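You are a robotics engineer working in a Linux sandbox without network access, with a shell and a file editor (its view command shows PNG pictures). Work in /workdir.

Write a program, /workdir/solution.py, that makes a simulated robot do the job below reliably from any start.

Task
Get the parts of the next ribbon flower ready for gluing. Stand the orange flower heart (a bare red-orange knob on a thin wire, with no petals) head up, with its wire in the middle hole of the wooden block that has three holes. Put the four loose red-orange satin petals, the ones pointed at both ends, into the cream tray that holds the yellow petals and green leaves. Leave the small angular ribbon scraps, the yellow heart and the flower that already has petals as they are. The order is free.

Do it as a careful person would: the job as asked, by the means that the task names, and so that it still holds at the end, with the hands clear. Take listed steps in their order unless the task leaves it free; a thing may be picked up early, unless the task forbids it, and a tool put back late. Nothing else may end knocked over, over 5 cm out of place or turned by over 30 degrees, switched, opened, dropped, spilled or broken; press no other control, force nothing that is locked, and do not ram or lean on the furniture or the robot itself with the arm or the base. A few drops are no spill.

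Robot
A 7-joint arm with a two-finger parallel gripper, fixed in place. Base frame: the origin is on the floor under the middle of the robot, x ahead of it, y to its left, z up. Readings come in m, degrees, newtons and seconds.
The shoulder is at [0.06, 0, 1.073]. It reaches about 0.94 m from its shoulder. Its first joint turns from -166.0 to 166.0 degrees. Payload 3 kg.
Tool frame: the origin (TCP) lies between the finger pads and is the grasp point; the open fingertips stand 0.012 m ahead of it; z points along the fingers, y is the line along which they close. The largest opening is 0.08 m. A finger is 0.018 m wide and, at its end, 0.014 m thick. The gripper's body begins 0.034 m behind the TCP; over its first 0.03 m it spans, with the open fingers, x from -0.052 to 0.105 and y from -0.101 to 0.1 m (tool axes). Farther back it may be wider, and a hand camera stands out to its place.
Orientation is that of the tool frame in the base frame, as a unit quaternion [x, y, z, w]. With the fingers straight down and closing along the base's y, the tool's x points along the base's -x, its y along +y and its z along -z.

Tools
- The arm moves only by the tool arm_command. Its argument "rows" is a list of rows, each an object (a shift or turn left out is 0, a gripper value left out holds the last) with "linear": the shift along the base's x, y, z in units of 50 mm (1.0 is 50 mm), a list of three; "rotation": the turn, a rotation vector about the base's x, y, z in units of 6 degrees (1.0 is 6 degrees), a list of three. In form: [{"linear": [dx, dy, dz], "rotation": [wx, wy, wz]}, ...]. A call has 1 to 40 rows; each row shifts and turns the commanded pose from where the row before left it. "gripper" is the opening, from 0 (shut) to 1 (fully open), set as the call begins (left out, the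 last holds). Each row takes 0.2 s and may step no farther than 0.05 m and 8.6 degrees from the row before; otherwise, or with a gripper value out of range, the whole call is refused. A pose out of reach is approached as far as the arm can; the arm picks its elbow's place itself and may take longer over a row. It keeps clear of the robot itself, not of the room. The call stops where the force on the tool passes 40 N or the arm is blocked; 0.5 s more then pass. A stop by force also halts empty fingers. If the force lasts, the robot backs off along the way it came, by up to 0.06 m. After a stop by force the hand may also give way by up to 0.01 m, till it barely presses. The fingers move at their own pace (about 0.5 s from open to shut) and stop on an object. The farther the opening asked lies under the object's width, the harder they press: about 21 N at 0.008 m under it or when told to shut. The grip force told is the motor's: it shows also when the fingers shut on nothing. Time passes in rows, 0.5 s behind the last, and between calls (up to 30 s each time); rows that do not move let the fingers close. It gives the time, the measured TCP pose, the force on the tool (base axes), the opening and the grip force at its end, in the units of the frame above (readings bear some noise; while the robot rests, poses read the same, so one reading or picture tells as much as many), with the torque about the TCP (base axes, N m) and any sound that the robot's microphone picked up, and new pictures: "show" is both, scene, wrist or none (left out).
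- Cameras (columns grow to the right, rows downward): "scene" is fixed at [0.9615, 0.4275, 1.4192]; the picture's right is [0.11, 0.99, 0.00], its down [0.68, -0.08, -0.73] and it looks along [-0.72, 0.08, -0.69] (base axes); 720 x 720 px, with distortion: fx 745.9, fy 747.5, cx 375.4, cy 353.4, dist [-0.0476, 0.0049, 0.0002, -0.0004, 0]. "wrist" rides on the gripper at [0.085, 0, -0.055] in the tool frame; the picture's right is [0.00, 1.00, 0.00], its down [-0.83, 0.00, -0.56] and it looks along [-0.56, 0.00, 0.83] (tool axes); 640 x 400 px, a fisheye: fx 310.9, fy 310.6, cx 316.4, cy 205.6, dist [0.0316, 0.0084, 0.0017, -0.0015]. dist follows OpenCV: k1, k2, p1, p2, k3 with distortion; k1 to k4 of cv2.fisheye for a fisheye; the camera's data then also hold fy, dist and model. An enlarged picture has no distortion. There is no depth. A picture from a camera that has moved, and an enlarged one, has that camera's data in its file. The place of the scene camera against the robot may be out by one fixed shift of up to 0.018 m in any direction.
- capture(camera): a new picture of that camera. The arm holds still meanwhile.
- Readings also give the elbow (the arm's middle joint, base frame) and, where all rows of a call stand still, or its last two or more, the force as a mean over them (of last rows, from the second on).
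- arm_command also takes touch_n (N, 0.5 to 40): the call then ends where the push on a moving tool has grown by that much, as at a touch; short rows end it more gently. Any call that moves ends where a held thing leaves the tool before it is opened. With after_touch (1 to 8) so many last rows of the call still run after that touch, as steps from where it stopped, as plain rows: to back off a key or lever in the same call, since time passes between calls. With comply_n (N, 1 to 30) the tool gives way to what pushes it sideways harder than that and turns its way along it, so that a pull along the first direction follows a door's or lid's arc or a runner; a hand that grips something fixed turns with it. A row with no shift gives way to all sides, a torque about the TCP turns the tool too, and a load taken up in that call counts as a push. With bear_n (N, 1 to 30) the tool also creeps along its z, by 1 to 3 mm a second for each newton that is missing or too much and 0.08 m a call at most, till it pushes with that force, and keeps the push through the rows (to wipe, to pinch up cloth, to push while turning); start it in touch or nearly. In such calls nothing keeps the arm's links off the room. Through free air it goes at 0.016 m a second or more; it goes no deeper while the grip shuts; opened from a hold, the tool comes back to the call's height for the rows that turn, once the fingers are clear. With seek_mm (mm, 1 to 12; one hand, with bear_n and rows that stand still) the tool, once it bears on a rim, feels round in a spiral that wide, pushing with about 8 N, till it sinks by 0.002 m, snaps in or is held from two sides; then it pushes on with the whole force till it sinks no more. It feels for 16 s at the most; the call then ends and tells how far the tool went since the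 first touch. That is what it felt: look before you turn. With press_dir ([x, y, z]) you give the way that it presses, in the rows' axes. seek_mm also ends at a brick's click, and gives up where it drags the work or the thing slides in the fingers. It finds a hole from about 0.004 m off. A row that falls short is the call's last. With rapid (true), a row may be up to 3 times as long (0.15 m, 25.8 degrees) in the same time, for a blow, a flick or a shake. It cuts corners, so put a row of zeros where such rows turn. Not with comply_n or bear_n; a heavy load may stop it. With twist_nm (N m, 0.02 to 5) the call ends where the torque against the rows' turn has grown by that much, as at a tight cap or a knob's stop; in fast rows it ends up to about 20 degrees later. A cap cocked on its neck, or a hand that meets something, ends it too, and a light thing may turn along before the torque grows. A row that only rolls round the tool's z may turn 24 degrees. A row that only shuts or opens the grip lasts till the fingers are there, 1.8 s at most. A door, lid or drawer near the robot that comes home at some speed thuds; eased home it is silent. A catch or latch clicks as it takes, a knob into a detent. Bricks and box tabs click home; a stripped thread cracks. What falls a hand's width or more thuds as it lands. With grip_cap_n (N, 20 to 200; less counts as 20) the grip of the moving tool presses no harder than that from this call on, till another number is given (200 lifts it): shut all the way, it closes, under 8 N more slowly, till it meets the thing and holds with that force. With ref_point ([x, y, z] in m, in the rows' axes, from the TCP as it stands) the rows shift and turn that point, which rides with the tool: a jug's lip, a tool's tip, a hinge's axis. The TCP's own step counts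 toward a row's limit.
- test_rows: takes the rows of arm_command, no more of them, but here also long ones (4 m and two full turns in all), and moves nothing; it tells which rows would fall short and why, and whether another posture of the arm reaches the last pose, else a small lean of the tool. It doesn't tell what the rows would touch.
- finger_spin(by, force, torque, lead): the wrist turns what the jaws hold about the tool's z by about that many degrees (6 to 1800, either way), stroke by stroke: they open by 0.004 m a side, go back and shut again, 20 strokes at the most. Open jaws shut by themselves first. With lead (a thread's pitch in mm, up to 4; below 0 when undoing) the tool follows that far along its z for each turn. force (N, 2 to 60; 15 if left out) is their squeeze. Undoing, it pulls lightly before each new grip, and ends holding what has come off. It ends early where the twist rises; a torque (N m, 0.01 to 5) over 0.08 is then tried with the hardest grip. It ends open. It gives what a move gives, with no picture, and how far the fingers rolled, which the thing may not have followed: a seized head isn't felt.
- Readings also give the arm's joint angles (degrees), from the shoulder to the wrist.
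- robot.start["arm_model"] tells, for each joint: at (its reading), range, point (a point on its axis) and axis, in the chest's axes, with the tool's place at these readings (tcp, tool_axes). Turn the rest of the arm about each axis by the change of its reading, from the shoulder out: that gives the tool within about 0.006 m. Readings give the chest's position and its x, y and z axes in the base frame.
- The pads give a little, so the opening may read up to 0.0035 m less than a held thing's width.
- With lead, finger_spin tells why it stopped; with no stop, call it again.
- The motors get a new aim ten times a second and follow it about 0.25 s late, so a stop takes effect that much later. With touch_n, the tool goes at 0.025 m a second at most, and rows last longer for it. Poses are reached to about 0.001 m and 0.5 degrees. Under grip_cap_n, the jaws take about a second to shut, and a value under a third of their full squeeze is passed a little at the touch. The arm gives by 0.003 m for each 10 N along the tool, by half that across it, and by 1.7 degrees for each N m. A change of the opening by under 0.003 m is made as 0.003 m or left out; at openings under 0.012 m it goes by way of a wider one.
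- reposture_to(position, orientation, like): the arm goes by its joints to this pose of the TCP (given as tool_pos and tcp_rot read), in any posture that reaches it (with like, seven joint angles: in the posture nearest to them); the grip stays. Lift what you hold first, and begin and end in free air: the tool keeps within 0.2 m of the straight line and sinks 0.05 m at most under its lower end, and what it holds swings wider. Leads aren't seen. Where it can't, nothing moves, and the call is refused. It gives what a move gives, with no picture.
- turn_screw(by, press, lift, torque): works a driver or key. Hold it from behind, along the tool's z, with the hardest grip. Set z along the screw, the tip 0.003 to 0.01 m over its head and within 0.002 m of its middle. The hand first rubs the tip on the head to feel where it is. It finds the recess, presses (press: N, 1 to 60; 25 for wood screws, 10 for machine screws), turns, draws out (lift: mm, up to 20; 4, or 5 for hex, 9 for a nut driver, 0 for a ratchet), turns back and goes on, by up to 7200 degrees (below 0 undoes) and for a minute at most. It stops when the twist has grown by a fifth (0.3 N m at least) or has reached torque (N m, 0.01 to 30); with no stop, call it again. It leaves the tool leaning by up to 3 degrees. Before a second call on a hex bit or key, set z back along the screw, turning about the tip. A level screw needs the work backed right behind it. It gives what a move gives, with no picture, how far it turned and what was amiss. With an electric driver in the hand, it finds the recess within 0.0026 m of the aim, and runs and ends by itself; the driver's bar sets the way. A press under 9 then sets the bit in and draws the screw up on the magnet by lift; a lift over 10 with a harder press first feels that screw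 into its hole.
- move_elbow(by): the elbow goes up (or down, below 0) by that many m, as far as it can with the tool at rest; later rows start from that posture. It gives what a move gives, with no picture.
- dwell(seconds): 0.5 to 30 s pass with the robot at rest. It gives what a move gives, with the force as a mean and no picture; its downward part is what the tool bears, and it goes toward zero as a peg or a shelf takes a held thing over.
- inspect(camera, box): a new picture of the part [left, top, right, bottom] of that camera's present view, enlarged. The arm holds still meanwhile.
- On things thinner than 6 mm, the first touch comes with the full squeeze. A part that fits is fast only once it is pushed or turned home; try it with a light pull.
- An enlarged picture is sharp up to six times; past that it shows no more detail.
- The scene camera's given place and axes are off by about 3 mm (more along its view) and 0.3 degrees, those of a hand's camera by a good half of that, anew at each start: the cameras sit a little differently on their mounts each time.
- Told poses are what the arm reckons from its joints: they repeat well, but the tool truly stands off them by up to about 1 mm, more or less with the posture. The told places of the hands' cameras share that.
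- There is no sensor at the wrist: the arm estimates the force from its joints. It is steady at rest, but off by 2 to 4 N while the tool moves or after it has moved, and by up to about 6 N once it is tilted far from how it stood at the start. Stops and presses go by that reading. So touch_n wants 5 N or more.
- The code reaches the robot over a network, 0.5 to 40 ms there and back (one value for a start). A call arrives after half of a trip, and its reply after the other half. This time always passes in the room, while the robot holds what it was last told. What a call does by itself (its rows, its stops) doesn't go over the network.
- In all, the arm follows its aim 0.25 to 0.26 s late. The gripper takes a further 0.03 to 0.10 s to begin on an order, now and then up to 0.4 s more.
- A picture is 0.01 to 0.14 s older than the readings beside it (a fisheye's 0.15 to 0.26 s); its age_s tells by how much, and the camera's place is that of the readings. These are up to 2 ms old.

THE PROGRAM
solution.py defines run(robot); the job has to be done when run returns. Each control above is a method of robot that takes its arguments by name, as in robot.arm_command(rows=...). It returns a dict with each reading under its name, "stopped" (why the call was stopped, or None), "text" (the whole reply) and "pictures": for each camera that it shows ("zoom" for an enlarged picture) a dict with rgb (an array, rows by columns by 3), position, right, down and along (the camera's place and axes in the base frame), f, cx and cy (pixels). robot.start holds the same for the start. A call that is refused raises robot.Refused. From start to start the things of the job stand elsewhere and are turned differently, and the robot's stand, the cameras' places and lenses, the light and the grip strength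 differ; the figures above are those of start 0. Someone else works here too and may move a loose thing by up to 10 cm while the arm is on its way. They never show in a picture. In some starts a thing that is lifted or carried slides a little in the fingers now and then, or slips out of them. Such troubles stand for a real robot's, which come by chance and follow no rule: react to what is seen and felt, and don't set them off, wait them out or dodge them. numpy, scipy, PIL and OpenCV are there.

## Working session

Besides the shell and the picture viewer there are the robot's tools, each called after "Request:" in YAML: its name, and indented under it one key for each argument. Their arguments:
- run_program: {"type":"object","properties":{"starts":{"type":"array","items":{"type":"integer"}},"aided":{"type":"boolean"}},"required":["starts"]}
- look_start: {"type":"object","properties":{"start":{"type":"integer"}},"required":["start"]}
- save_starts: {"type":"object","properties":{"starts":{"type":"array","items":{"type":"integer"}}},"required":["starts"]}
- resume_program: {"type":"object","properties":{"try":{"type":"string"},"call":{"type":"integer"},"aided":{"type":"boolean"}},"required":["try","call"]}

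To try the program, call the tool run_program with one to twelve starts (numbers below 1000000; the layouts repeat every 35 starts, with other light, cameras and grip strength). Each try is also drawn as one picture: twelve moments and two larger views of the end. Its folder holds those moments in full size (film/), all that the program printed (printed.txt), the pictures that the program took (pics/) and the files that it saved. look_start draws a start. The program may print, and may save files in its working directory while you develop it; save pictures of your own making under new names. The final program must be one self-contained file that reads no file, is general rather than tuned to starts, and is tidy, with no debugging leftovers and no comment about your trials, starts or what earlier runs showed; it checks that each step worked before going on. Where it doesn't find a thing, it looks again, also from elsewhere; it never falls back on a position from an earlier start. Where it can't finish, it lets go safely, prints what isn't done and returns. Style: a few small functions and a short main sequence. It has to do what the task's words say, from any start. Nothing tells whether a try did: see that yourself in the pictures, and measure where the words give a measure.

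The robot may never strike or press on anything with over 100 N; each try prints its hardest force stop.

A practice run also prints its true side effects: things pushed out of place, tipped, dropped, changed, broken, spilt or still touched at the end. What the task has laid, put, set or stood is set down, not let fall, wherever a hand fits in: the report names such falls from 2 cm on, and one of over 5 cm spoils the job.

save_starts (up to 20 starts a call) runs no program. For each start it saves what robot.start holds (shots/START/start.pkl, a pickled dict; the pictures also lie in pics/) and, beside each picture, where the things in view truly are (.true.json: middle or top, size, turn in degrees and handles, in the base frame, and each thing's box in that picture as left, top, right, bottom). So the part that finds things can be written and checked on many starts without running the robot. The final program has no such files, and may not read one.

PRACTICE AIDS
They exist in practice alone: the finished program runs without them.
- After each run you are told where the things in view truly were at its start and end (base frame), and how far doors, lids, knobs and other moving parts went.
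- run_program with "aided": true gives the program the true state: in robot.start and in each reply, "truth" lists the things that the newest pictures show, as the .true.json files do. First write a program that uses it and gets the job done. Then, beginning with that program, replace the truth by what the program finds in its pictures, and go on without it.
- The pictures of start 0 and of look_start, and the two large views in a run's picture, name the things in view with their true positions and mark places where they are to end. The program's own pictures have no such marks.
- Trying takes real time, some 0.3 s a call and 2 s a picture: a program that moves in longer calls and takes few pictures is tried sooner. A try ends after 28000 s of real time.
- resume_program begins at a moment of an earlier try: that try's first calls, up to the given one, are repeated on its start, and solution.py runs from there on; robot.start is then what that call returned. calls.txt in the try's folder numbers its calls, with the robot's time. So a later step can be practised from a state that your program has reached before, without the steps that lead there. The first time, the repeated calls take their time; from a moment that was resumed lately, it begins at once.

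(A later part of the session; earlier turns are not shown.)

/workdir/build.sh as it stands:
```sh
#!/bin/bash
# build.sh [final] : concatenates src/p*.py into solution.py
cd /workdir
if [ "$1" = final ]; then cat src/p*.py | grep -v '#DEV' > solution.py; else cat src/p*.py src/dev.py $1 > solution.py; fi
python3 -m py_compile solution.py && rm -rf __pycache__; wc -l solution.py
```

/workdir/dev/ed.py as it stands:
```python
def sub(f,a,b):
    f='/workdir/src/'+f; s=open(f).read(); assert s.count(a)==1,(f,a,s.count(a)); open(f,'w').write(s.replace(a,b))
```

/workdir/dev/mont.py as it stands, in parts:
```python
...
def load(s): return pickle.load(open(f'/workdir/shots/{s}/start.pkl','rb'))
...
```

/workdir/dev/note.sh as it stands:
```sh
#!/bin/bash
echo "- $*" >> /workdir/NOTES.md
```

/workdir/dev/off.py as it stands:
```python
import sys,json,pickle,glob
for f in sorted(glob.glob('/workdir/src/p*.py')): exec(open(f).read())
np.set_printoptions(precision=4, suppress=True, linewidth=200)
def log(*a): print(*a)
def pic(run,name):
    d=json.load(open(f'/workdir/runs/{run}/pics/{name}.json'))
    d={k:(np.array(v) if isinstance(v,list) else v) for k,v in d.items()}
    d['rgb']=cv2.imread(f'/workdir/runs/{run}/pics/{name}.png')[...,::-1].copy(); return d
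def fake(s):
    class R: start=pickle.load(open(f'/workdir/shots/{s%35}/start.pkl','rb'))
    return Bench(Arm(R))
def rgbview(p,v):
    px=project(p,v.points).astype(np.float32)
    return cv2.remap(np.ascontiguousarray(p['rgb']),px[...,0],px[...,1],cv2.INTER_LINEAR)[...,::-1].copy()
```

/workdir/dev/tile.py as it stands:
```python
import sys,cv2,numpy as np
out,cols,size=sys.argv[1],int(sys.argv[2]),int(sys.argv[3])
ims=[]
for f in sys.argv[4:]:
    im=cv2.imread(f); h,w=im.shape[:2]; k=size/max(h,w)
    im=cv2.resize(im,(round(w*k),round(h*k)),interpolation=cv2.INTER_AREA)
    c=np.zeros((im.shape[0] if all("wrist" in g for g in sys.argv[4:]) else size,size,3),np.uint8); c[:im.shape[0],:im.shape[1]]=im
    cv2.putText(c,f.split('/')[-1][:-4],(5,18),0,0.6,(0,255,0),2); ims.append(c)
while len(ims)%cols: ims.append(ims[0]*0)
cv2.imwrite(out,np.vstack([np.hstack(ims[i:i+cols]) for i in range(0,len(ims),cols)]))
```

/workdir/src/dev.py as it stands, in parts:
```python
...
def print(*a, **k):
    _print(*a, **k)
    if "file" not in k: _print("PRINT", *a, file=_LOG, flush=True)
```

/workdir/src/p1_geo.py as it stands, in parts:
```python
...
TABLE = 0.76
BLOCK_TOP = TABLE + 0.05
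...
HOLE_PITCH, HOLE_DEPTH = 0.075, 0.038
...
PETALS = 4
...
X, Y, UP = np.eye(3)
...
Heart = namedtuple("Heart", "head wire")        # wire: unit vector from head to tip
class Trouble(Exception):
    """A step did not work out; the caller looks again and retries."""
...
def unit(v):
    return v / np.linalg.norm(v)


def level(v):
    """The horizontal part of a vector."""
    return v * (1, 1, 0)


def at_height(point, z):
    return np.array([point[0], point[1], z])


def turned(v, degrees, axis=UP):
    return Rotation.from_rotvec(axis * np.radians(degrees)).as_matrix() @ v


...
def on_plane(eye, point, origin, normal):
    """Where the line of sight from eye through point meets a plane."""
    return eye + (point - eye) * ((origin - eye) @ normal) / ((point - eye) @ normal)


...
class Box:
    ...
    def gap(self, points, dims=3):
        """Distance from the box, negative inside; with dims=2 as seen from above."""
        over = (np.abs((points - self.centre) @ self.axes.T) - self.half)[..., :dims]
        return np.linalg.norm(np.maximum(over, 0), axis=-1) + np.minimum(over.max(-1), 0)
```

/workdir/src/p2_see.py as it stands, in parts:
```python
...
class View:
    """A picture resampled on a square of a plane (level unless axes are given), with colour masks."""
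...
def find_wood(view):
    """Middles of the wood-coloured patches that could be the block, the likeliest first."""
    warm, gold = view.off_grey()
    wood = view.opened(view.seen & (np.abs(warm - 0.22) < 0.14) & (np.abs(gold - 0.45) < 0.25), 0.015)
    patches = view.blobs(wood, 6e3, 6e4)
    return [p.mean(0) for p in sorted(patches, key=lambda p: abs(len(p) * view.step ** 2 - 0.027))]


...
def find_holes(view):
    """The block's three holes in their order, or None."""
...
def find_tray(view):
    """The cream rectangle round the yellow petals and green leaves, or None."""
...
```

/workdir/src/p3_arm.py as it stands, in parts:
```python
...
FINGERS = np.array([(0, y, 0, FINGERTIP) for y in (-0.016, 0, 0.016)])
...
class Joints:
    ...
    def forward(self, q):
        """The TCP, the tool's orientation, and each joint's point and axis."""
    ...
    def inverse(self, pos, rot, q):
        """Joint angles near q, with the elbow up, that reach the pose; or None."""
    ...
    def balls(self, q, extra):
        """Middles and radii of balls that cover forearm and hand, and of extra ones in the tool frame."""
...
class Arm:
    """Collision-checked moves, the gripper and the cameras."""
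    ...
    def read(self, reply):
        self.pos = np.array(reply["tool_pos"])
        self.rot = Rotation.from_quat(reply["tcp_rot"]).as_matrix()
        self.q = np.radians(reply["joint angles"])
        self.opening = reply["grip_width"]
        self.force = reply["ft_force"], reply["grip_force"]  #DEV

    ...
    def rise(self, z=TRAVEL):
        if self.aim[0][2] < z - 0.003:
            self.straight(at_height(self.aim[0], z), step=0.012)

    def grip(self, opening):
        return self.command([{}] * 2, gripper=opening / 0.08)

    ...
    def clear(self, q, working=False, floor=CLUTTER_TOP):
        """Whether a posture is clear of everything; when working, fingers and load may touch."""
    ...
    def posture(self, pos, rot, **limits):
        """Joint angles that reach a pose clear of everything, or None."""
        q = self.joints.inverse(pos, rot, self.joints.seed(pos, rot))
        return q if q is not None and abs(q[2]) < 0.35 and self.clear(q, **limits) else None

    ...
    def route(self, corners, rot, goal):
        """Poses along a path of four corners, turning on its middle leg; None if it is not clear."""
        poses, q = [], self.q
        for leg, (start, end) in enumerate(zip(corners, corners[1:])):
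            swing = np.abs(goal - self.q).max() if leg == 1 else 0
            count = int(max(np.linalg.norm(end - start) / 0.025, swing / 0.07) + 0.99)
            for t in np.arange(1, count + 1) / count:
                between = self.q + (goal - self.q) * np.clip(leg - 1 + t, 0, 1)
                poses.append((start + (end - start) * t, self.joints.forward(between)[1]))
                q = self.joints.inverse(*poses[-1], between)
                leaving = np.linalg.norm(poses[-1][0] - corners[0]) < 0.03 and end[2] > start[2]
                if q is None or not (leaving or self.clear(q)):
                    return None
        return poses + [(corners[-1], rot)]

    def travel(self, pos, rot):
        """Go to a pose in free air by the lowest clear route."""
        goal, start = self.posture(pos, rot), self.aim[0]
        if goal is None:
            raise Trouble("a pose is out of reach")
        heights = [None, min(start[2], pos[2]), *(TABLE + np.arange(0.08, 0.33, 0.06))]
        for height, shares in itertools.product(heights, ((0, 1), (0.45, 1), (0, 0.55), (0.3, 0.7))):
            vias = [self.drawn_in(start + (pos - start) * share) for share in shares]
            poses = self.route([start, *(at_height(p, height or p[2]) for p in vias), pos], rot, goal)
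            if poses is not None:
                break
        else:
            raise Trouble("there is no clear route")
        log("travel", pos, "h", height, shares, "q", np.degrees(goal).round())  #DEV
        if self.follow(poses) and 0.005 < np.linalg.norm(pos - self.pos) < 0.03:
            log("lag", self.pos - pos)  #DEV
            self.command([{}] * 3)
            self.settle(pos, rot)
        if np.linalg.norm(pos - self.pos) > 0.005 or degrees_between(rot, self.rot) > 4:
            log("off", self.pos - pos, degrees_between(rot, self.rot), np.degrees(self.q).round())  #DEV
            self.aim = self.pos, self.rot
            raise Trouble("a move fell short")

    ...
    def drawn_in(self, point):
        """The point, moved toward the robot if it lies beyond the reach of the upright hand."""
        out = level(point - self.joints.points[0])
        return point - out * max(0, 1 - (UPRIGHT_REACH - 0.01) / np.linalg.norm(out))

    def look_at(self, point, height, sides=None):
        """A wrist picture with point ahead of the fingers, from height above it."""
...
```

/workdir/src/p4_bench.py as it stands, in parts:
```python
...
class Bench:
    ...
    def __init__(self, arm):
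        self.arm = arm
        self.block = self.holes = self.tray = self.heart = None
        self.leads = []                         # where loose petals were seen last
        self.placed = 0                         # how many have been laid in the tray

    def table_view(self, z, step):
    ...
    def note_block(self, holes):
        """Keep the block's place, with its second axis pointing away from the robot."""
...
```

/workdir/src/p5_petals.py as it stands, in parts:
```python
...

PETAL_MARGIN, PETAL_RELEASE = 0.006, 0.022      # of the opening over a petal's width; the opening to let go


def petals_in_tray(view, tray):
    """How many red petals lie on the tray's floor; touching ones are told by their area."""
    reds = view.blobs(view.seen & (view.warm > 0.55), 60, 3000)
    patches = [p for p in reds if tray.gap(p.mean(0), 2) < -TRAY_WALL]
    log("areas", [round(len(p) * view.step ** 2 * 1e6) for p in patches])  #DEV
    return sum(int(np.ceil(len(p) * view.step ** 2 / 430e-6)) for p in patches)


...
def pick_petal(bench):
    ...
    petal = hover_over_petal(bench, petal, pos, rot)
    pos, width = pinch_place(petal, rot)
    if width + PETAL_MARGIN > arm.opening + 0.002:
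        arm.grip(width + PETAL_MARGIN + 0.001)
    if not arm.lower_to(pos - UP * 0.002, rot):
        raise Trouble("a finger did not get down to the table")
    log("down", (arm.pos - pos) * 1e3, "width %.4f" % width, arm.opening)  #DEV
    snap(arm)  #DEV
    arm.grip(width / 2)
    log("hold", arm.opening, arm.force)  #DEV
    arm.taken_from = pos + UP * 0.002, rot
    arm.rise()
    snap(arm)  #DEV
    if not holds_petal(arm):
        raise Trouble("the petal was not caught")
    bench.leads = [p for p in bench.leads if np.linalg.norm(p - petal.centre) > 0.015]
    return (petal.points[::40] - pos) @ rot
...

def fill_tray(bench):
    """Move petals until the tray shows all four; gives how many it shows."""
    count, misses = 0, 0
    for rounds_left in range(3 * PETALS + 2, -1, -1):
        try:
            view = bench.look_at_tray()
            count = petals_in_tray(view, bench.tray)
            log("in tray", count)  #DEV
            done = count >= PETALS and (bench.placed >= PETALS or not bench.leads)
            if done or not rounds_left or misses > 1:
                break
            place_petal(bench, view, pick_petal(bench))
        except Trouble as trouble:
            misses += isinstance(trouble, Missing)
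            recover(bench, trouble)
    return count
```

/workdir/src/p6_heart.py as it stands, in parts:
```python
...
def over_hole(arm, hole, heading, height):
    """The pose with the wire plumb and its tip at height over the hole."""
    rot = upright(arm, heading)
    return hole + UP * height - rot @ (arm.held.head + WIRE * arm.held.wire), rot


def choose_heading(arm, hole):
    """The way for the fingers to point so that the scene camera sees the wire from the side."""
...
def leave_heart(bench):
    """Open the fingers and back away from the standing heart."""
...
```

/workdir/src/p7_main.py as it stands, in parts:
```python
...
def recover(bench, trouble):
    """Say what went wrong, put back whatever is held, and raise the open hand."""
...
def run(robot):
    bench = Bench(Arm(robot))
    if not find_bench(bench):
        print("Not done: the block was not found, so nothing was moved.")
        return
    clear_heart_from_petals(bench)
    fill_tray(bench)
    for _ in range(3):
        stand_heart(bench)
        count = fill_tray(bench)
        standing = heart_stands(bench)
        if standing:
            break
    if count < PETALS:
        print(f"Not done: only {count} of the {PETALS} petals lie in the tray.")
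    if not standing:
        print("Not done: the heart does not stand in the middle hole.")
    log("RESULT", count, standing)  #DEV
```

Request:
resume_program:
  try: "031_start152"
  call: 22

```text
start 152: the program ran to its end; ended at 48 s after 12 calls; force stops 0; side effects: none; picture: runs/034_start152/film.png
truly, at the start (base frame, m): flower heart middle [0.704, 0.426, 0.781], turned 37.0 degrees; centre flower stand hole top [0.255, 0.509, 0.772], turned 45.0 degrees; ribbon petal middle [0.549, 0.654, 0.761], its own corners [[0.561, 0.658, 0.76], [0.543, 0.662, 0.761], [0.538, 0.652, 0.761], [0.557, 0.646, 0.761]], 100% lying open; petal tray top [0.571, 0.5, 0.764], turned 40.0 degrees; ribbon petal middle [0.524, 0.721, 0.762], its own corners [[0.513, 0.717, 0.762], [0.52, 0.713, 0.762], [0.543, 0.712, 0.76], [0.514, 0.734, 0.76]], 100% lying open; ribbon petal middle [0.505, 0.662, 0.762], its own corners [[0.496, 0.67, 0.761], [0.503, 0.652, 0.762], [0.513, 0.658, 0.761], [0.507, 0.672, 0.761]], 100% lying open; ribbon petal middle [0.551, 0.688, 0.761], its own corners [[0.56, 0.694, 0.762], [0.546, 0.699, 0.761], [0.539, 0.684, 0.76], [0.552, 0.679, 0.76]], 100% lying open; flower stand middle [0.255, 0.509, 0.785], turned 45.0 degrees; ribbon petal middle [0.511, 0.521, 0.766], its own corners [[0.515, 0.511, 0.765], [0.522, 0.53, 0.765], [0.511, 0.535, 0.765], [0.501, 0.513, 0.764]], 100% lying open; ribbon petal middle [0.549, 0.493, 0.766], its own corners [[0.55, 0.507, 0.765], [0.537, 0.487, 0.765], [0.547, 0.48, 0.765], [0.559, 0.496, 0.765]], 100% lying open; ribbon leaf middle [0.575, 0.44, 0.766], its own corners [[0.588, 0.431, 0.764], [0.573, 0.456, 0.765], [0.561, 0.448, 0.767], [0.577, 0.423, 0.765]],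 100% lying open; petal tray middle [0.571, 0.5, 0.768], turned 40.0 degrees; ribbon leaf middle [0.602, 0.462, 0.766], its own corners [[0.617, 0.455, 0.765], [0.598, 0.479, 0.765], [0.586, 0.469, 0.765], [0.605, 0.446, 0.765]], 100% lying open; ribbon petal middle [0.56, 0.553, 0.766], its own corners [[0.566, 0.563, 0.766], [0.546, 0.557, 0.765], [0.55, 0.545, 0.765], [0.573, 0.55, 0.764]], 100% lying open; ribbon petal middle [0.584, 0.528, 0.766], its own corners [[0.584, 0.517, 0.766], [0.597, 0.533, 0.765], [0.588, 0.541, 0.765], [0.571, 0.523, 0.765]], 100% lying open; ribbon leaf middle [0.629, 0.484, 0.766], its own corners [[0.644, 0.479, 0.765], [0.623, 0.5, 0.765], [0.613, 0.489, 0.765], [0.635, 0.469, 0.765]], 100% lying open
truly, at the end (base frame, m): flower heart middle [0.704, 0.426, 0.781], turned 37.0 degrees; centre flower stand hole top [0.255, 0.509, 0.772], turned 45.0 degrees; ribbon petal middle [0.549, 0.654, 0.761], its own corners [[0.561, 0.658, 0.76], [0.543, 0.662, 0.761], [0.538, 0.652, 0.761], [0.557, 0.646, 0.761]], 100% lying open; ribbon petal middle [0.524, 0.721, 0.762], its own corners [[0.513, 0.717, 0.762], [0.52, 0.713, 0.762], [0.543, 0.712, 0.76], [0.514, 0.734, 0.76]], 100% lying open; ribbon petal middle [0.52, 0.652, 0.763], its own corners [[0.529, 0.66, 0.766], [0.517, 0.644, 0.767], [0.512, 0.649, 0.762], [0.521, 0.662, 0.762]], 81% lying open; ribbon petal middle [0.551, 0.688, 0.761], its own corners [[0.56, 0.694, 0.762], [0.546, 0.699, 0.761], [0.539, 0.684, 0.76], [0.552, 0.679, 0.76]], 100% lying open; ribbon petal middle [0.56, 0.553, 0.766], its own corners [[0.566, 0.563, 0.766], [0.546, 0.557, 0.765], [0.55, 0.545, 0.765], [0.573, 0.55, 0.764]], 100% lying open; ribbon roll middle [0.649, 0.656, 0.772],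 turned -45.0 degrees; ribbon end middle [0.653, 0.65, 0.772], its own corners [[0.625, 0.669, 0.76], [0.618, 0.614, 0.76], [0.614, 0.615, 0.785], [0.625, 0.669, 0.785]], 16% lying open; ribbon petal middle [0.511, 0.521, 0.766], its own corners [[0.515, 0.511, 0.765], [0.522, 0.53, 0.765], [0.511, 0.535, 0.765], [0.501, 0.513, 0.764]], 100% lying open; petal tray middle [0.571, 0.5, 0.768], turned 40.0 degrees; ribbon roll middle [0.691, 0.624, 0.772], turned -45.0 degrees; ribbon end middle [0.696, 0.625, 0.772], its own corners [[0.713, 0.614, 0.76], [0.721, 0.647, 0.76], [0.721, 0.647, 0.785], [0.713, 0.614, 0.785]], 15% lying open; ribbon leaf middle [0.575, 0.44, 0.766], its own corners [[0.588, 0.431, 0.764], [0.573, 0.456, 0.765], [0.561, 0.448, 0.767], [0.577, 0.423, 0.765]], 100% lying open; ribbon offcut middle [0.513, 0.923, 0.761], its own corners [[0.496, 0.918, 0.762], [0.516, 0.908, 0.762], [0.524, 0.932, 0.761], [0.516, 0.936, 0.761]], 100% lying open; flower heart middle [0.225, 0.787, 0.766], turned 45.0 degrees
start 40.5 [0.5052 0.6629 0.7726] 0.0187 0.0 [0.3 0.3 5.1] None
shut 41.8 [0.5053 0.663  0.7726] 0.0076 0.2 [0.4 2.4 4.8] None
up 43.4 [0.5048 0.6625 0.8112] 0.0072 0.1 [ 1.2  0.  -0.5] None
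moved 44.2 [0.52   0.661  0.8114] 0.0072 0.1 [ 1.2 -1.5  1.5] None
down 46.1 [0.5187 0.6598 0.7848] 0.0072 0.1 [1.7 0.5 0.1] None
open 47.0 [0.5187 0.6598 0.7847] 0.0104 0.0 [1.8 0.6 0.2] None
open 48.0 [0.5187 0.6598 0.7847] 0.0144 0.0 [1.7 0.6 0.2] None
```

```bash
cd /workdir && cp /tmp/final_031.py solution.py; python3 dev/tile.py /tmp/t.png 6 250 runs/033_start152/pics/*zoom.png runs/034_start152/pics/*zoom.png
```

```text
(no output)
```

View /tmp/t.png

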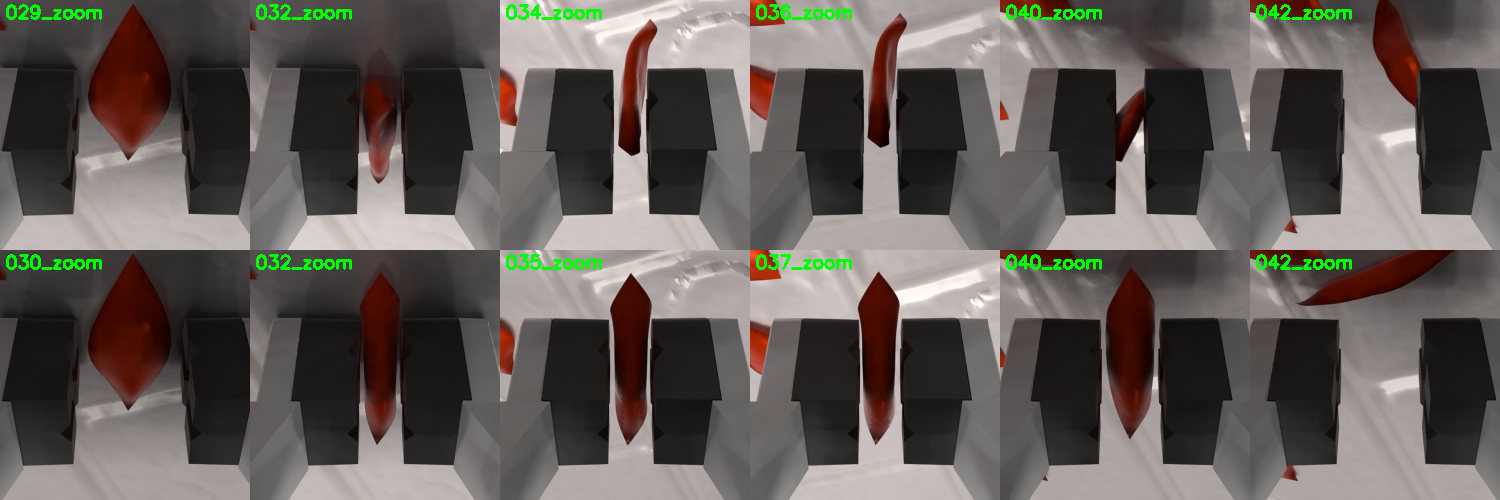

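```bash
cd /workdir && dev/note.sh "runs 033/034 (resume 152 call 22): narrow petal asked 6.8mm crumples/unstable; asked 8.5 neat and held"; python3 - <<'EOF'
import glob,re,numpy as np
D=[]
for f in sorted(glob.glob('runs/0[12]*/log.txt')):
    n=int(f[5:8])
    if n<18 or n in (23,24,27,28): continue
    L=open(f).read().split('\n')
    for i,l in enumerate(L):
        if l.startswith('down') and 'width' in l:
            w=float(l.split('width')[1].split()[0])
            nxt=L[i+1:i+5]
            h=[x for x in nxt if x.startswith('hold ')]
            held=[x for x in nxt if x.startswith('held ')]
            if h:
                D.append((w,float(h[0].split()[1]),float(held[0].split()[1]) if held else -1))
                if any('STOP' in x.upper() for x in nxt[:2]): print(f,l,nxt[:3])
D=np.array(D)*[1e3,1e3,1]
for lo,hi in ((0,14.5),(14.5,17),(17,30)):
    s=D[(D[:,0]>lo)&(D[:,0]<=hi)]; print(lo,hi,len(s),'hold pct',np.percentile(s[:,1],[0,10,50,90,100]).round(1),'min held',s[:,2].min())
EOF
grep -n -i -B2 -A2 "stop" runs/025_start88/log.txt | cut -c1-200 | head -20; python3 - <<'EOF'
import glob
# closing call durations in start 170 (final build): list arm calls that last unusually long just before rise+capture
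L=[l.split() for l in open('/workdir/runs/030_start170/calls.txt')]
print(' '.join(f"{l[0]}:{float(l[1])-float(p[1]):.1f}{l[3][0]}" for p,l in zip(L[14:30],L[15:31])))
EOF
```

```text
runs/018_start48/log.txt down [-0.4323  0.2616 -2.    ] width 0.0145 0.0192 ['stopped stopped in row 1: the force on the tool passed its limit at 40 N (the readings are from after the stop); the commanded pose is now the measured one [0.8, 2.1, 0.5]', 'hold 0.0067 ([0.8, 2.1, 0.5], 0.1)', 'held 0.48']
runs/025_start88/log.txt down [ 0.5605  0.3562 -1.9   ] width 0.0189 0.0244 ['stopped stopped in row 1: the force on the tool passed its limit at 40 N (the readings are from after the stop); the commanded pose is now the measured one [1.6, 0.4, 0.2]', 'hold 0.009 ([1.6, 0.4, 0.2], 0.1)', 'held 0.64']
0 14.5 39 hold pct [5.5 5.9 6.4 7.2 7.5] min held 0.27
14.5 17 43 hold pct [3.2 6.6 7.5 8.  8.2] min held 0.37
17 30 82 hold pct [ 7.7  8.3  9.1  9.9 10.3] min held 0.39
24-travel [0.6371 0.5073 0.867 ] h None (0, 1) q [41. 54. -0. 65.  0. 61.  0.]
25-travel [0.4801 0.6175 0.813 ] h None (0, 1) q [56. 54. -0. 74.  0. 52. 70.]
26:stopped stopped in row 12: the force on the tool changed by as much as was asked; the commanded pose now lies on the row's line, as far along as the tool got [1.8, -0.8, 2.3]
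27-down [ 0.4387  0.6921 -1.    ] width 0.0191 0.0255
28-hold 0.009 ([2.1, -1.0, 2.7], 0.2)
--
53-travel [0.4521 0.6497 0.813 ] h None (0, 1) q [59. 57. -0. 68.  0. 55. 90.]
54-down [ 0.5605  0.3562 -1.9   ] width 0.0189 0.0244
55:stopped stopped in row 1: the force on the tool passed its limit at 40 N (the readings are from after the stop); the commanded pose is now the measured one [1.6, 0.4, 0.2]
56-hold 0.009 ([1.6, 0.4, 0.2], 0.1)
57-held 0.64
--
79-wire Heart(head=array([0.1838, 0.4371, 0.9859]), wire=array([ 0.0033,  0.0005, -1.    ])) tip [0.1844 0.4372 0.8183] len 0.16760000000000075 hole False
80-aim miss [ 0.4534 -0.231   9.5344] tilt 0.18923027874805465
81:stopped stopped in row 34: the force on the tool changed by as much as was asked; the commanded pose now lies on the row's line, as far along as the tool got [-2.6, 5.9, 0.2]
82-depth 0.0366
83-standing Heart(head=array([0.1833, 0.4368, 0.9402]), wire=array([ 0.0008,  0.0009, -1.    ])) miss 0.0007 out 0.1302
16:0.2i 17:4.4a 18:0.0c 19:3.8a 20:0.0c 21:2.9a 22:4.1a 23:0.0c 24:1.0a 25:0.9a 26:3.0a 27:1.3a 28:1.5a 29:0.0c 30:4.3a 31:0.0c
```

```bash
cd /workdir && python3 - <<'EOF'
exec(open('dev/ed.py').read())
sub('p5_petals.py','''PETAL_MARGIN, PETAL_RELEASE = 0.006, 0.022      # of the opening over a petal's width; the opening to let go
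''','''PETAL_MARGIN, PETAL_RELEASE = 0.006, 0.022      # of the opening over a petal's width; the opening to let go
PETAL_HOLD = 0.0085                             # folded tighter than this, a petal may spring away
''')
sub('p5_petals.py','arm.grip(width / 2)','arm.grip(min(max(width / 2, PETAL_HOLD), 0.65 * width))')
EOF
ls runs/031_start164/film | head -30 | tr '\n' ' '; grep -n "log(" src/p3_arm.py src/p6_heart.py | cut -c1-220; grep -h "^travel" runs/029_start129/log.txt | tail -5; python3 - <<'EOF'
import pickle
for s in (24,59):
    st=pickle.load(open(f'/workdir/shots/{s}/start.pkl','rb')); print(st['tool_pos'],st['tcp_rot'],st['joint angles'])
EOF
```

```text
00_0s.png 01_18s.png 02_38s.png 03_63s.png 04_86s.png 05_105s.png 06_132s.png 07_158s.png 08_199s.png 09_235s.png 10_296s.png 11_333s.png src/p3_arm.py:108:                log("stopped", reply["stopped"], reply["ft_force"])  #DEV
src/p3_arm.py:205:        log("travel", pos, "h", height, shares, "q", np.degrees(goal).round())  #DEV
src/p3_arm.py:207:            log("lag", self.pos - pos)  #DEV
src/p3_arm.py:211:            log("off", self.pos - pos, degrees_between(rot, self.rot), np.degrees(self.q).round())  #DEV
src/p6_heart.py:32:        log("heart", heart, "gap", (heads[0] - heads[1]) * 1e3, "angle", np.degrees(np.arccos(abs(normals[0] @ normals[1]))))  #DEV
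src/p6_heart.py:60:            log("grasp", pos, "cost %.2f" % cost, "serves", serves, "dist", np.linalg.norm(pos - heart.head), "lean", np.degrees(np.arccos(-rot[2, 2])))  #DEV
src/p6_heart.py:76:    log("opening", arm.opening)  #DEV
src/p6_heart.py:92:    log("hover", "offset %.4f" % offset, "shown", np.mean(shown[np.isfinite(shown)] > 0.25))  #DEV
src/p6_heart.py:124:    log("berths", len(berths))  #DEV
src/p6_heart.py:146:    log("lay", heart)  #DEV
src/p6_heart.py:198:    log("heading", min(options))  #DEV
src/p6_heart.py:214:    log("wire", heart, "tip", tip, "len", tip is not None and np.linalg.norm(tip - heart.head), "hole", holes is not None and holes[1])  #DEV
src/p6_heart.py:248:    log("standing", heart, "miss %.4f" % miss, "out %.4f" % np.linalg.norm(hole - heart.head))  #DEV
src/p6_heart.py:266:        log("aim miss", (tip - hole) * 1e3, "tilt", np.degrees(np.arccos(-heart.wire[2])))  #DEV
src/p6_heart.py:275:        log("depth %.4f" % depth)  #DEV
travel [0.6085 0.3485 0.905 ] h None (0, 1) q [ 32.  29.   0. 104.  -0.  47. -29.]
travel [0.583  0.3881 0.8145] h None (0, 1) q [  34.   38.    3.  103.   -3.   39. -202.]
travel [0.2133 0.4004 0.9835] h None (0, 1) q [  88.   -5.    5.  160. -107.   78.  -23.]
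travel [0.4188 0.4151 0.933 ] h 1.02 (0, 1) q [ 49.  11.   0. 127.  -0.  42.   0.]
travel [0.2643 0.3148 0.9891] h None (0, 1) q [ 57. -24.   0. 156.   0.  47.  57.]
[0.1352, 0.3626, 1.0047] [0.0, 1.0, 0.0, 0.0] [77.5, -26.3, 0.8, 155.9, 0.5, 50.4, 77.9]
[0.1643, 0.45, 1.019] [0.0, 1.0, -0.001, 0.0] [75.8, -10.9, 1.1, 139.1, 0.2, 51.8, 76.8]
```

```bash
cd /workdir && cat > dev/leave.py <<'EOF'
import sys; ARGS=sys.argv[1:]
exec(open('/workdir/dev/off.py').read())
def log(*a): pass
from multiprocessing import Pool
def truth(s):
    return json.load(open(glob.glob(f'/workdir/shots/{s}/pics/*scene.true.json')[0]))
class Fake:
    pass
def follow(self,poses,**o):
    for pos,rot in poses:
        lo,hi=self.joints.low.copy(),self.joints.high.copy()
        self.joints.low,self.joints.high=lo-np.radians(6),hi+np.radians(6)
        q=self.joints.inverse(pos,rot,self.q)
        self.joints.low,self.joints.high=lo,hi
        if q is not None: self.q=q; self.pos,self.rot=pos,rot
        self.aim=pos,rot
    return True
Arm.follow=follow; Arm.command=lambda self,*a,**k:True; Arm.wrist_picture=lambda self:None
def one(s):
    b=fake(s); arm=b.arm; st=arm.robot.start
    v=View(arm.scene,on_plane(arm.scene["position"], arm.scene["position"] + arm.scene["along"], UP*.79, UP),0.7,0.003)
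    T=json.dumps(truth(s)); t=truth(s); t=t['things'] if isinstance(t,dict) else t
    w=find_wood(v)[0]; c=at_height(w,BLOCK_TOP)
    holes=find_holes(View(arm.scene,c,0.16,0.0004))
    if holes is None: return s,'no holes'
    b.note_block(holes); hole=holes[1]
    tray=find_tray(View(arm.scene,on_plane(arm.scene["position"], arm.scene["position"] + arm.scene["along"], UP*.77, UP),0.7,0.00125))
    res=[]
    for dist,lean in itertools.product((0.034,0.052),(0,8,22)):
        wire=turned(-X,lean,Y); wire=wire if wire[2]>=0 else wire*(1,1,-1)
        arm.held=Heart(UP*0.006-dist*wire,wire); arm.obstacles.pop('heart',None)
        try: h=choose_heading(arm,hole)
        except Trouble: res.append('H'); continue
        pos,rot=over_hole(arm,hole,h,-HOLE_DEPTH); arm.q=arm.posture(pos,rot,working=True); arm.pos,arm.rot=arm.aim=pos,rot
        b.holes=holes
        try: leave_heart(b)
        except Trouble: res.append('L'); continue
        q0=np.degrees(arm.q).round(); out=unit(level(hole-arm.joints.points[0]))
        try: arm.look_at(tray.centre,0.22); arm.travel(*arm.home); res.append('.')
        except Trouble as e: res.append(f'X(d{dist} l{lean} ang{np.degrees(np.arctan2(np.cross(out,h)[2],out@h)):.0f} {q0} {e})')
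    return s,hole.round(2),' '.join(res)
with Pool(8) as p:
    for r in p.map(one,range(35)):
        if set(r[-1])-set('. '): print(*r)
print('done')
EOF
nproc; time python3 dev/leave.py 2>&1 | cut -c1-420 | tail -30; python3 - <<'EOF'
import pickle
print(pickle.load(open('/workdir/shots/24/start.pkl','rb'))['arm_model']['range'])
EOF
```

```text
2
3 [0.24 0.36 0.81] X(d0.034 l0 ang-45 [101.  11.   5. 161. -93.  91.  -8.] there is no clear route) X(d0.034 l8 ang-45 [ 98.   4.   5. 164. -94.  81. -12.] there is no clear route) X(d0.034 l22 ang-45 [ 91.  -6.   4. 166. -94.  64. -22.] there is no clear route) X(d0.052 l0 ang-45 [101.  16.   5. 160. -93.  91.  -5.] there is no clear route) X(d0.052 l8 ang-45 [ 98.   9.   5. 162. -94.  82.  -9.] there is no clear ro
9 no holes
10 [0.45 0.13 0.81] X(d0.034 l0 ang-45 [ 55.  11.   5. 161. -93.  91.  -8.] there is no clear route) X(d0.034 l8 ang-45 [ 53.   4.   4. 163. -94.  81. -13.] there is no clear route) X(d0.034 l22 ang-45 [ 46.  -6.   4. 166. -94.  64. -22.] there is no clear route) X(d0.052 l0 ang-45 [ 55.  16.   5. 160. -93.  91.  -5.] there is no clear route) X(d0.052 l8 ang-45 [ 53.   9.   4. 162. -95.  82. -10.] there is no clear r
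13 [0.27 0.41 0.81] X(d0.034 l0 ang-35 [  91.   11.    3.  161. -113.   88.   -7.] there is no clear route) . . X(d0.052 l0 ang-35 [  91.   16.    4.  160. -113.   89.   -5.] there is no clear route) . .
18 no holes
25 [0.28 0.4  0.81] X(d0.034 l0 ang-35 [  90.   11.    4.  162. -112.   88.   -7.] there is no clear route) X(d0.034 l8 ang-35 [  87.    4.    3.  163. -113.   77.  -12.] there is no clear route) . X(d0.052 l0 ang-35 [  90.   15.    4.  160. -112.   89.   -5.] there is no clear route) X(d0.052 l8 ang-35 [  87.    9.    3.  162. -114.   78.   -9.] there is no clear route) .
done
[[-164.0, 164.0], [-99.0, 99.0], [-164.0, 164.0], [6.0, 174.0], [-164.0, 164.0], [-33.0, 179.0], [-209.0, 119.0]]
real	0m30.099s
user	0m53.641s
sys	0m4.046s
```

```bash
cd /workdir && cat > /tmp/why.py <<'EOF'
src=open('/workdir/dev/leave.py').read().split('with Pool')[0]
exec(src)
N=[0]
def route(self, corners, rot, goal):
    poses, q = [], self.q
    for leg, (start, end) in enumerate(zip(corners, corners[1:])):
        swing = np.abs(goal - self.q).max() if leg == 1 else 0
        count = int(max(np.linalg.norm(end - start) / 0.025, swing / 0.07) + 0.99)
        for t in np.arange(1, count + 1) / count:
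            between = self.q + (goal - self.q) * np.clip(leg - 1 + t, 0, 1)
            poses.append((start + (end - start) * t, self.joints.forward(between)[1]))
            q = self.joints.inverse(*poses[-1], between)
            leaving = np.linalg.norm(poses[-1][0] - corners[0]) < 0.03 and end[2] > start[2]
            if q is None or not (leaving or self.clear(q)):
                N[0]+=1
                if N[0]<29 and N[0]%4==1:
                    why='ik'
                    if q is not None:
                        m,r=self.joints.balls(q,FINGERS); why=[(k,int(np.argmin(b.gap(m)-r))) for k,b in self.obstacles.items() if (b.gap(m)<=r).any()]
                    print(leg,round(t,2),poses[-1][0].round(3),np.degrees(between).round(),why, corners[0].round(3), corners[3].round(3))
                return None
    return poses + [(corners[-1], rot)]
Arm.route=route
for s in (3,25): N[0]=0; one(s)
EOF
python3 /tmp/why.py
```

```text
1 0.08 [0.213 0.337 0.912] [ 95.  12.   5. 157. -85.  87.  -7.] [('heart', 23)] [0.177 0.34  0.91 ] [0.614 0.299 0.933]
1 0.04 [0.195 0.339 0.91 ] [ 98.  12.   5. 159. -89.  89.  -7.] [('heart', 24)] [0.177 0.34  0.91 ] [0.614 0.299 0.933]
0 1.0 [0.177 0.34  0.84 ] [101.  11.   5. 161. -93.  91.  -8.] [] [0.177 0.34  0.91 ] [0.614 0.299 0.933]
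1 0.04 [0.195 0.339 0.9  ] [ 98.  12.   5. 159. -89.  89.  -7.] [('heart', 24)] [0.177 0.34  0.91 ] [0.614 0.299 0.933]
1 0.04 [0.195 0.339 0.96 ] [ 98.  12.   5. 159. -89.  89.  -7.] [('heart', 24)] [0.177 0.34  0.91 ] [0.614 0.299 0.933]
0 0.8 [0.177 0.34  0.998] [101.  11.   5. 161. -93.  91.  -8.] ik [0.177 0.34  0.91 ] [0.614 0.299 0.933]
0 0.57 [0.177 0.34  1.007] [101.  11.   5. 161. -93.  91.  -8.] ik [0.177 0.34  0.91 ] [0.614 0.299 0.933]
1 0.14 [0.26  0.377 0.913] [ 84.  12.   3. 156. -96.  82.  -6.] [('heart', 23)] [0.223 0.372 0.91 ] [0.48  0.411 0.933]
1 0.07 [0.242 0.374 0.91 ] [  87.   11.    3.  159. -104.   85.   -7.] [('heart', 23)] [0.223 0.372 0.91 ] [0.48  0.411 0.933]
0 1.0 [0.223 0.372 0.84 ] [  90.   11.    4.  162. -112.   88.   -7.] [] [0.223 0.372 0.91 ] [0.48  0.411 0.933]
1 0.07 [0.242 0.374 0.9  ] [  87.   11.    3.  159. -104.   85.   -7.] [('heart', 23)] [0.223 0.372 0.91 ] [0.48  0.411 0.933]
1 0.07 [0.242 0.374 0.96 ] [  87.   11.    3.  159. -104.   85.   -7.] [('heart', 23)] [0.223 0.372 0.91 ] [0.48  0.411 0.933]
0 0.8 [0.223 0.372 0.998] [  90.   11.    4.  162. -112.   88.   -7.] ik [0.223 0.372 0.91 ] [0.48  0.411 0.933]
0 0.57 [0.223 0.372 1.007] [  90.   11.    4.  162. -112.   88.   -7.] ik [0.223 0.372 0.91 ] [0.48  0.411 0.933]
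```

```bash
cd /workdir && sed -n 176,212p src/p3_arm.py && python3 - <<'EOF'
exec(open('dev/ed.py').read())
sub('p3_arm.py','''        """Poses along a path of four corners, turning on its middle leg; None if it is not clear."""''','''        """Poses along a path of corners, turning on its second leg; None if it is not clear."""''')
sub('p3_arm.py','''    def travel(self, pos, rot):
        """Go to a pose in free air by the lowest clear route."""
        goal, start = self.posture(pos, rot), self.aim[0]
        if goal is None:
            raise Trouble("a pose is out of reach")
        heights = [None, min(start[2], pos[2]), *(TABLE + np.arange(0.08, 0.33, 0.06))]
        for height, shares in itertools.product(heights, ((0, 1), (0.45, 1), (0, 0.55), (0.3, 0.7))):
            vias = [self.drawn_in(start + (pos - start) * share) for share in shares]
            poses = self.route([start, *(at_height(p, height or p[2]) for p in vias), pos], rot, goal)
            if poses is not None:
                break
        else:
            raise Trouble("there is no clear route")
        log("travel", pos, "h", height, shares, "q", np.degrees(goal).round())  #DEV
''','''    def paths(self, start, end):
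        """Corners by which to go: the lowest ways first, then such that turn while they rise."""
        heights = TABLE + np.arange(0.08, 0.33, 0.06)
        for height, shares in itertools.product([None, min(start[2], end[2]), *heights],
                                                ((0, 1), (0.45, 1), (0, 0.55), (0.3, 0.7))):
            vias = [self.drawn_in(start + (end - start) * share) for share in shares]
            yield [start, *(at_height(p, height or p[2]) for p in vias), end]
        for height, aside in itertools.product(heights, (0, 0.06 * X, -0.06 * X, 0.06 * Y, -0.06 * Y)):
            yield [start, start, *(at_height(self.drawn_in(p), height) for p in (start + aside, end)), end]

    def travel(self, pos, rot):
        """Go to a pose in free air by the lowest clear route."""
        goal = self.posture(pos, rot)
        if goal is None:
            raise Trouble("a pose is out of reach")
        poses = next(filter(None, (self.route(path, rot, goal) for path in self.paths(self.aim[0], pos))), None)
        if poses is None:
            raise Trouble("there is no clear route")
        log("travel", pos, len(poses), "top %.3f" % max(p[0][2] for p in poses), "q", np.degrees(goal).round())  #DEV
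''')
EOF
time python3 dev/leave.py 2>&1 | cut -c1-420 | tail -30
```

```text
    def route(self, corners, rot, goal):
        """Poses along a path of four corners, turning on its middle leg; None if it is not clear."""
        poses, q = [], self.q
        for leg, (start, end) in enumerate(zip(corners, corners[1:])):
            swing = np.abs(goal - self.q).max() if leg == 1 else 0
            count = int(max(np.linalg.norm(end - start) / 0.025, swing / 0.07) + 0.99)
            for t in np.arange(1, count + 1) / count:
                between = self.q + (goal - self.q) * np.clip(leg - 1 + t, 0, 1)
                poses.append((start + (end - start) * t, self.joints.forward(between)[1]))
                q = self.joints.inverse(*poses[-1], between)
                leaving = np.linalg.norm(poses[-1][0] - corners[0]) < 0.03 and end[2] > start[2]
                if q is None or not (leaving or self.clear(q)):
                    return None
        return poses + [(corners[-1], rot)]

    def travel(self, pos, rot):
        """Go to a pose in free air by the lowest clear route."""
        goal, start = self.posture(pos, rot), self.aim[0]
        if goal is None:
            raise Trouble("a pose is out of reach")
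        heights = [None, min(start[2], pos[2]), *(TABLE + np.arange(0.08, 0.33, 0.06))]
        for height, shares in itertools.product(heights, ((0, 1), (0.45, 1), (0, 0.55), (0.3, 0.7))):
            vias = [self.drawn_in(start + (pos - start) * share) for share in shares]
            poses = self.route([start, *(at_height(p, height or p[2]) for p in vias), pos], rot, goal)
            if poses is not None:
                break
        else:
            raise Trouble("there is no clear route")
        log("travel", pos, "h", height, shares, "q", np.degrees(goal).round())  #DEV
        if self.follow(poses) and 0.005 < np.linalg.norm(pos - self.pos) < 0.03:
            log("lag", self.pos - pos)  #DEV
            self.command([{}] * 3)
            self.settle(pos, rot)
        if np.linalg.norm(pos - self.pos) > 0.005 or degrees_between(rot, self.rot) > 4:
            log("off", self.pos - pos, degrees_between(rot, self.rot), np.degrees(self.q).round())  #DEV
            self.aim = self.pos, self.rot
9 no holes
18 no holes
done
real	0m17.678s
user	0m32.613s
sys	0m1.803s
```

```bash
cd /workdir && python3 - <<'EOF'
exec(open('dev/ed.py').read())
sub('p4_bench.py','''        self.placed = 0                         # how many have been laid in the tray
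''','''        self.placed = self.counted = 0          # how many were laid in the tray, and last seen there
''')
sub('p5_petals.py','''    """Move petals until the tray shows all four; gives how many it shows."""
    count, misses = 0, 0
''','''    """Move petals until the tray shows all four."""
    misses = 0
''')
sub('p5_petals.py','''            count = petals_in_tray(view, bench.tray)
            log("in tray", count)  #DEV
            done = count >= PETALS and''','''            bench.counted = petals_in_tray(view, bench.tray)
            log("in tray", bench.counted)  #DEV
            done = bench.counted >= PETALS and''')
sub('p5_petals.py','''            recover(bench, trouble)
    return count
''','''            recover(bench, trouble)
''')
sub('p7_main.py','count = fill_tray(bench)','fill_tray(bench)')
sub('p7_main.py','''    if count < PETALS:
        print(f"Not done: only {count} of the {PETALS} petals lie in the tray.")''','''    if bench.counted < PETALS:
        print(f"Not done: only {bench.counted} of the {PETALS} petals were seen in the tray.")''')
EOF
./build.sh; dev/note.sh "hold floor 8.5mm; turn-while-rising fallback routes (dev/leave.py offline test); bench.counted"
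```

```text
1379 solution.py
```

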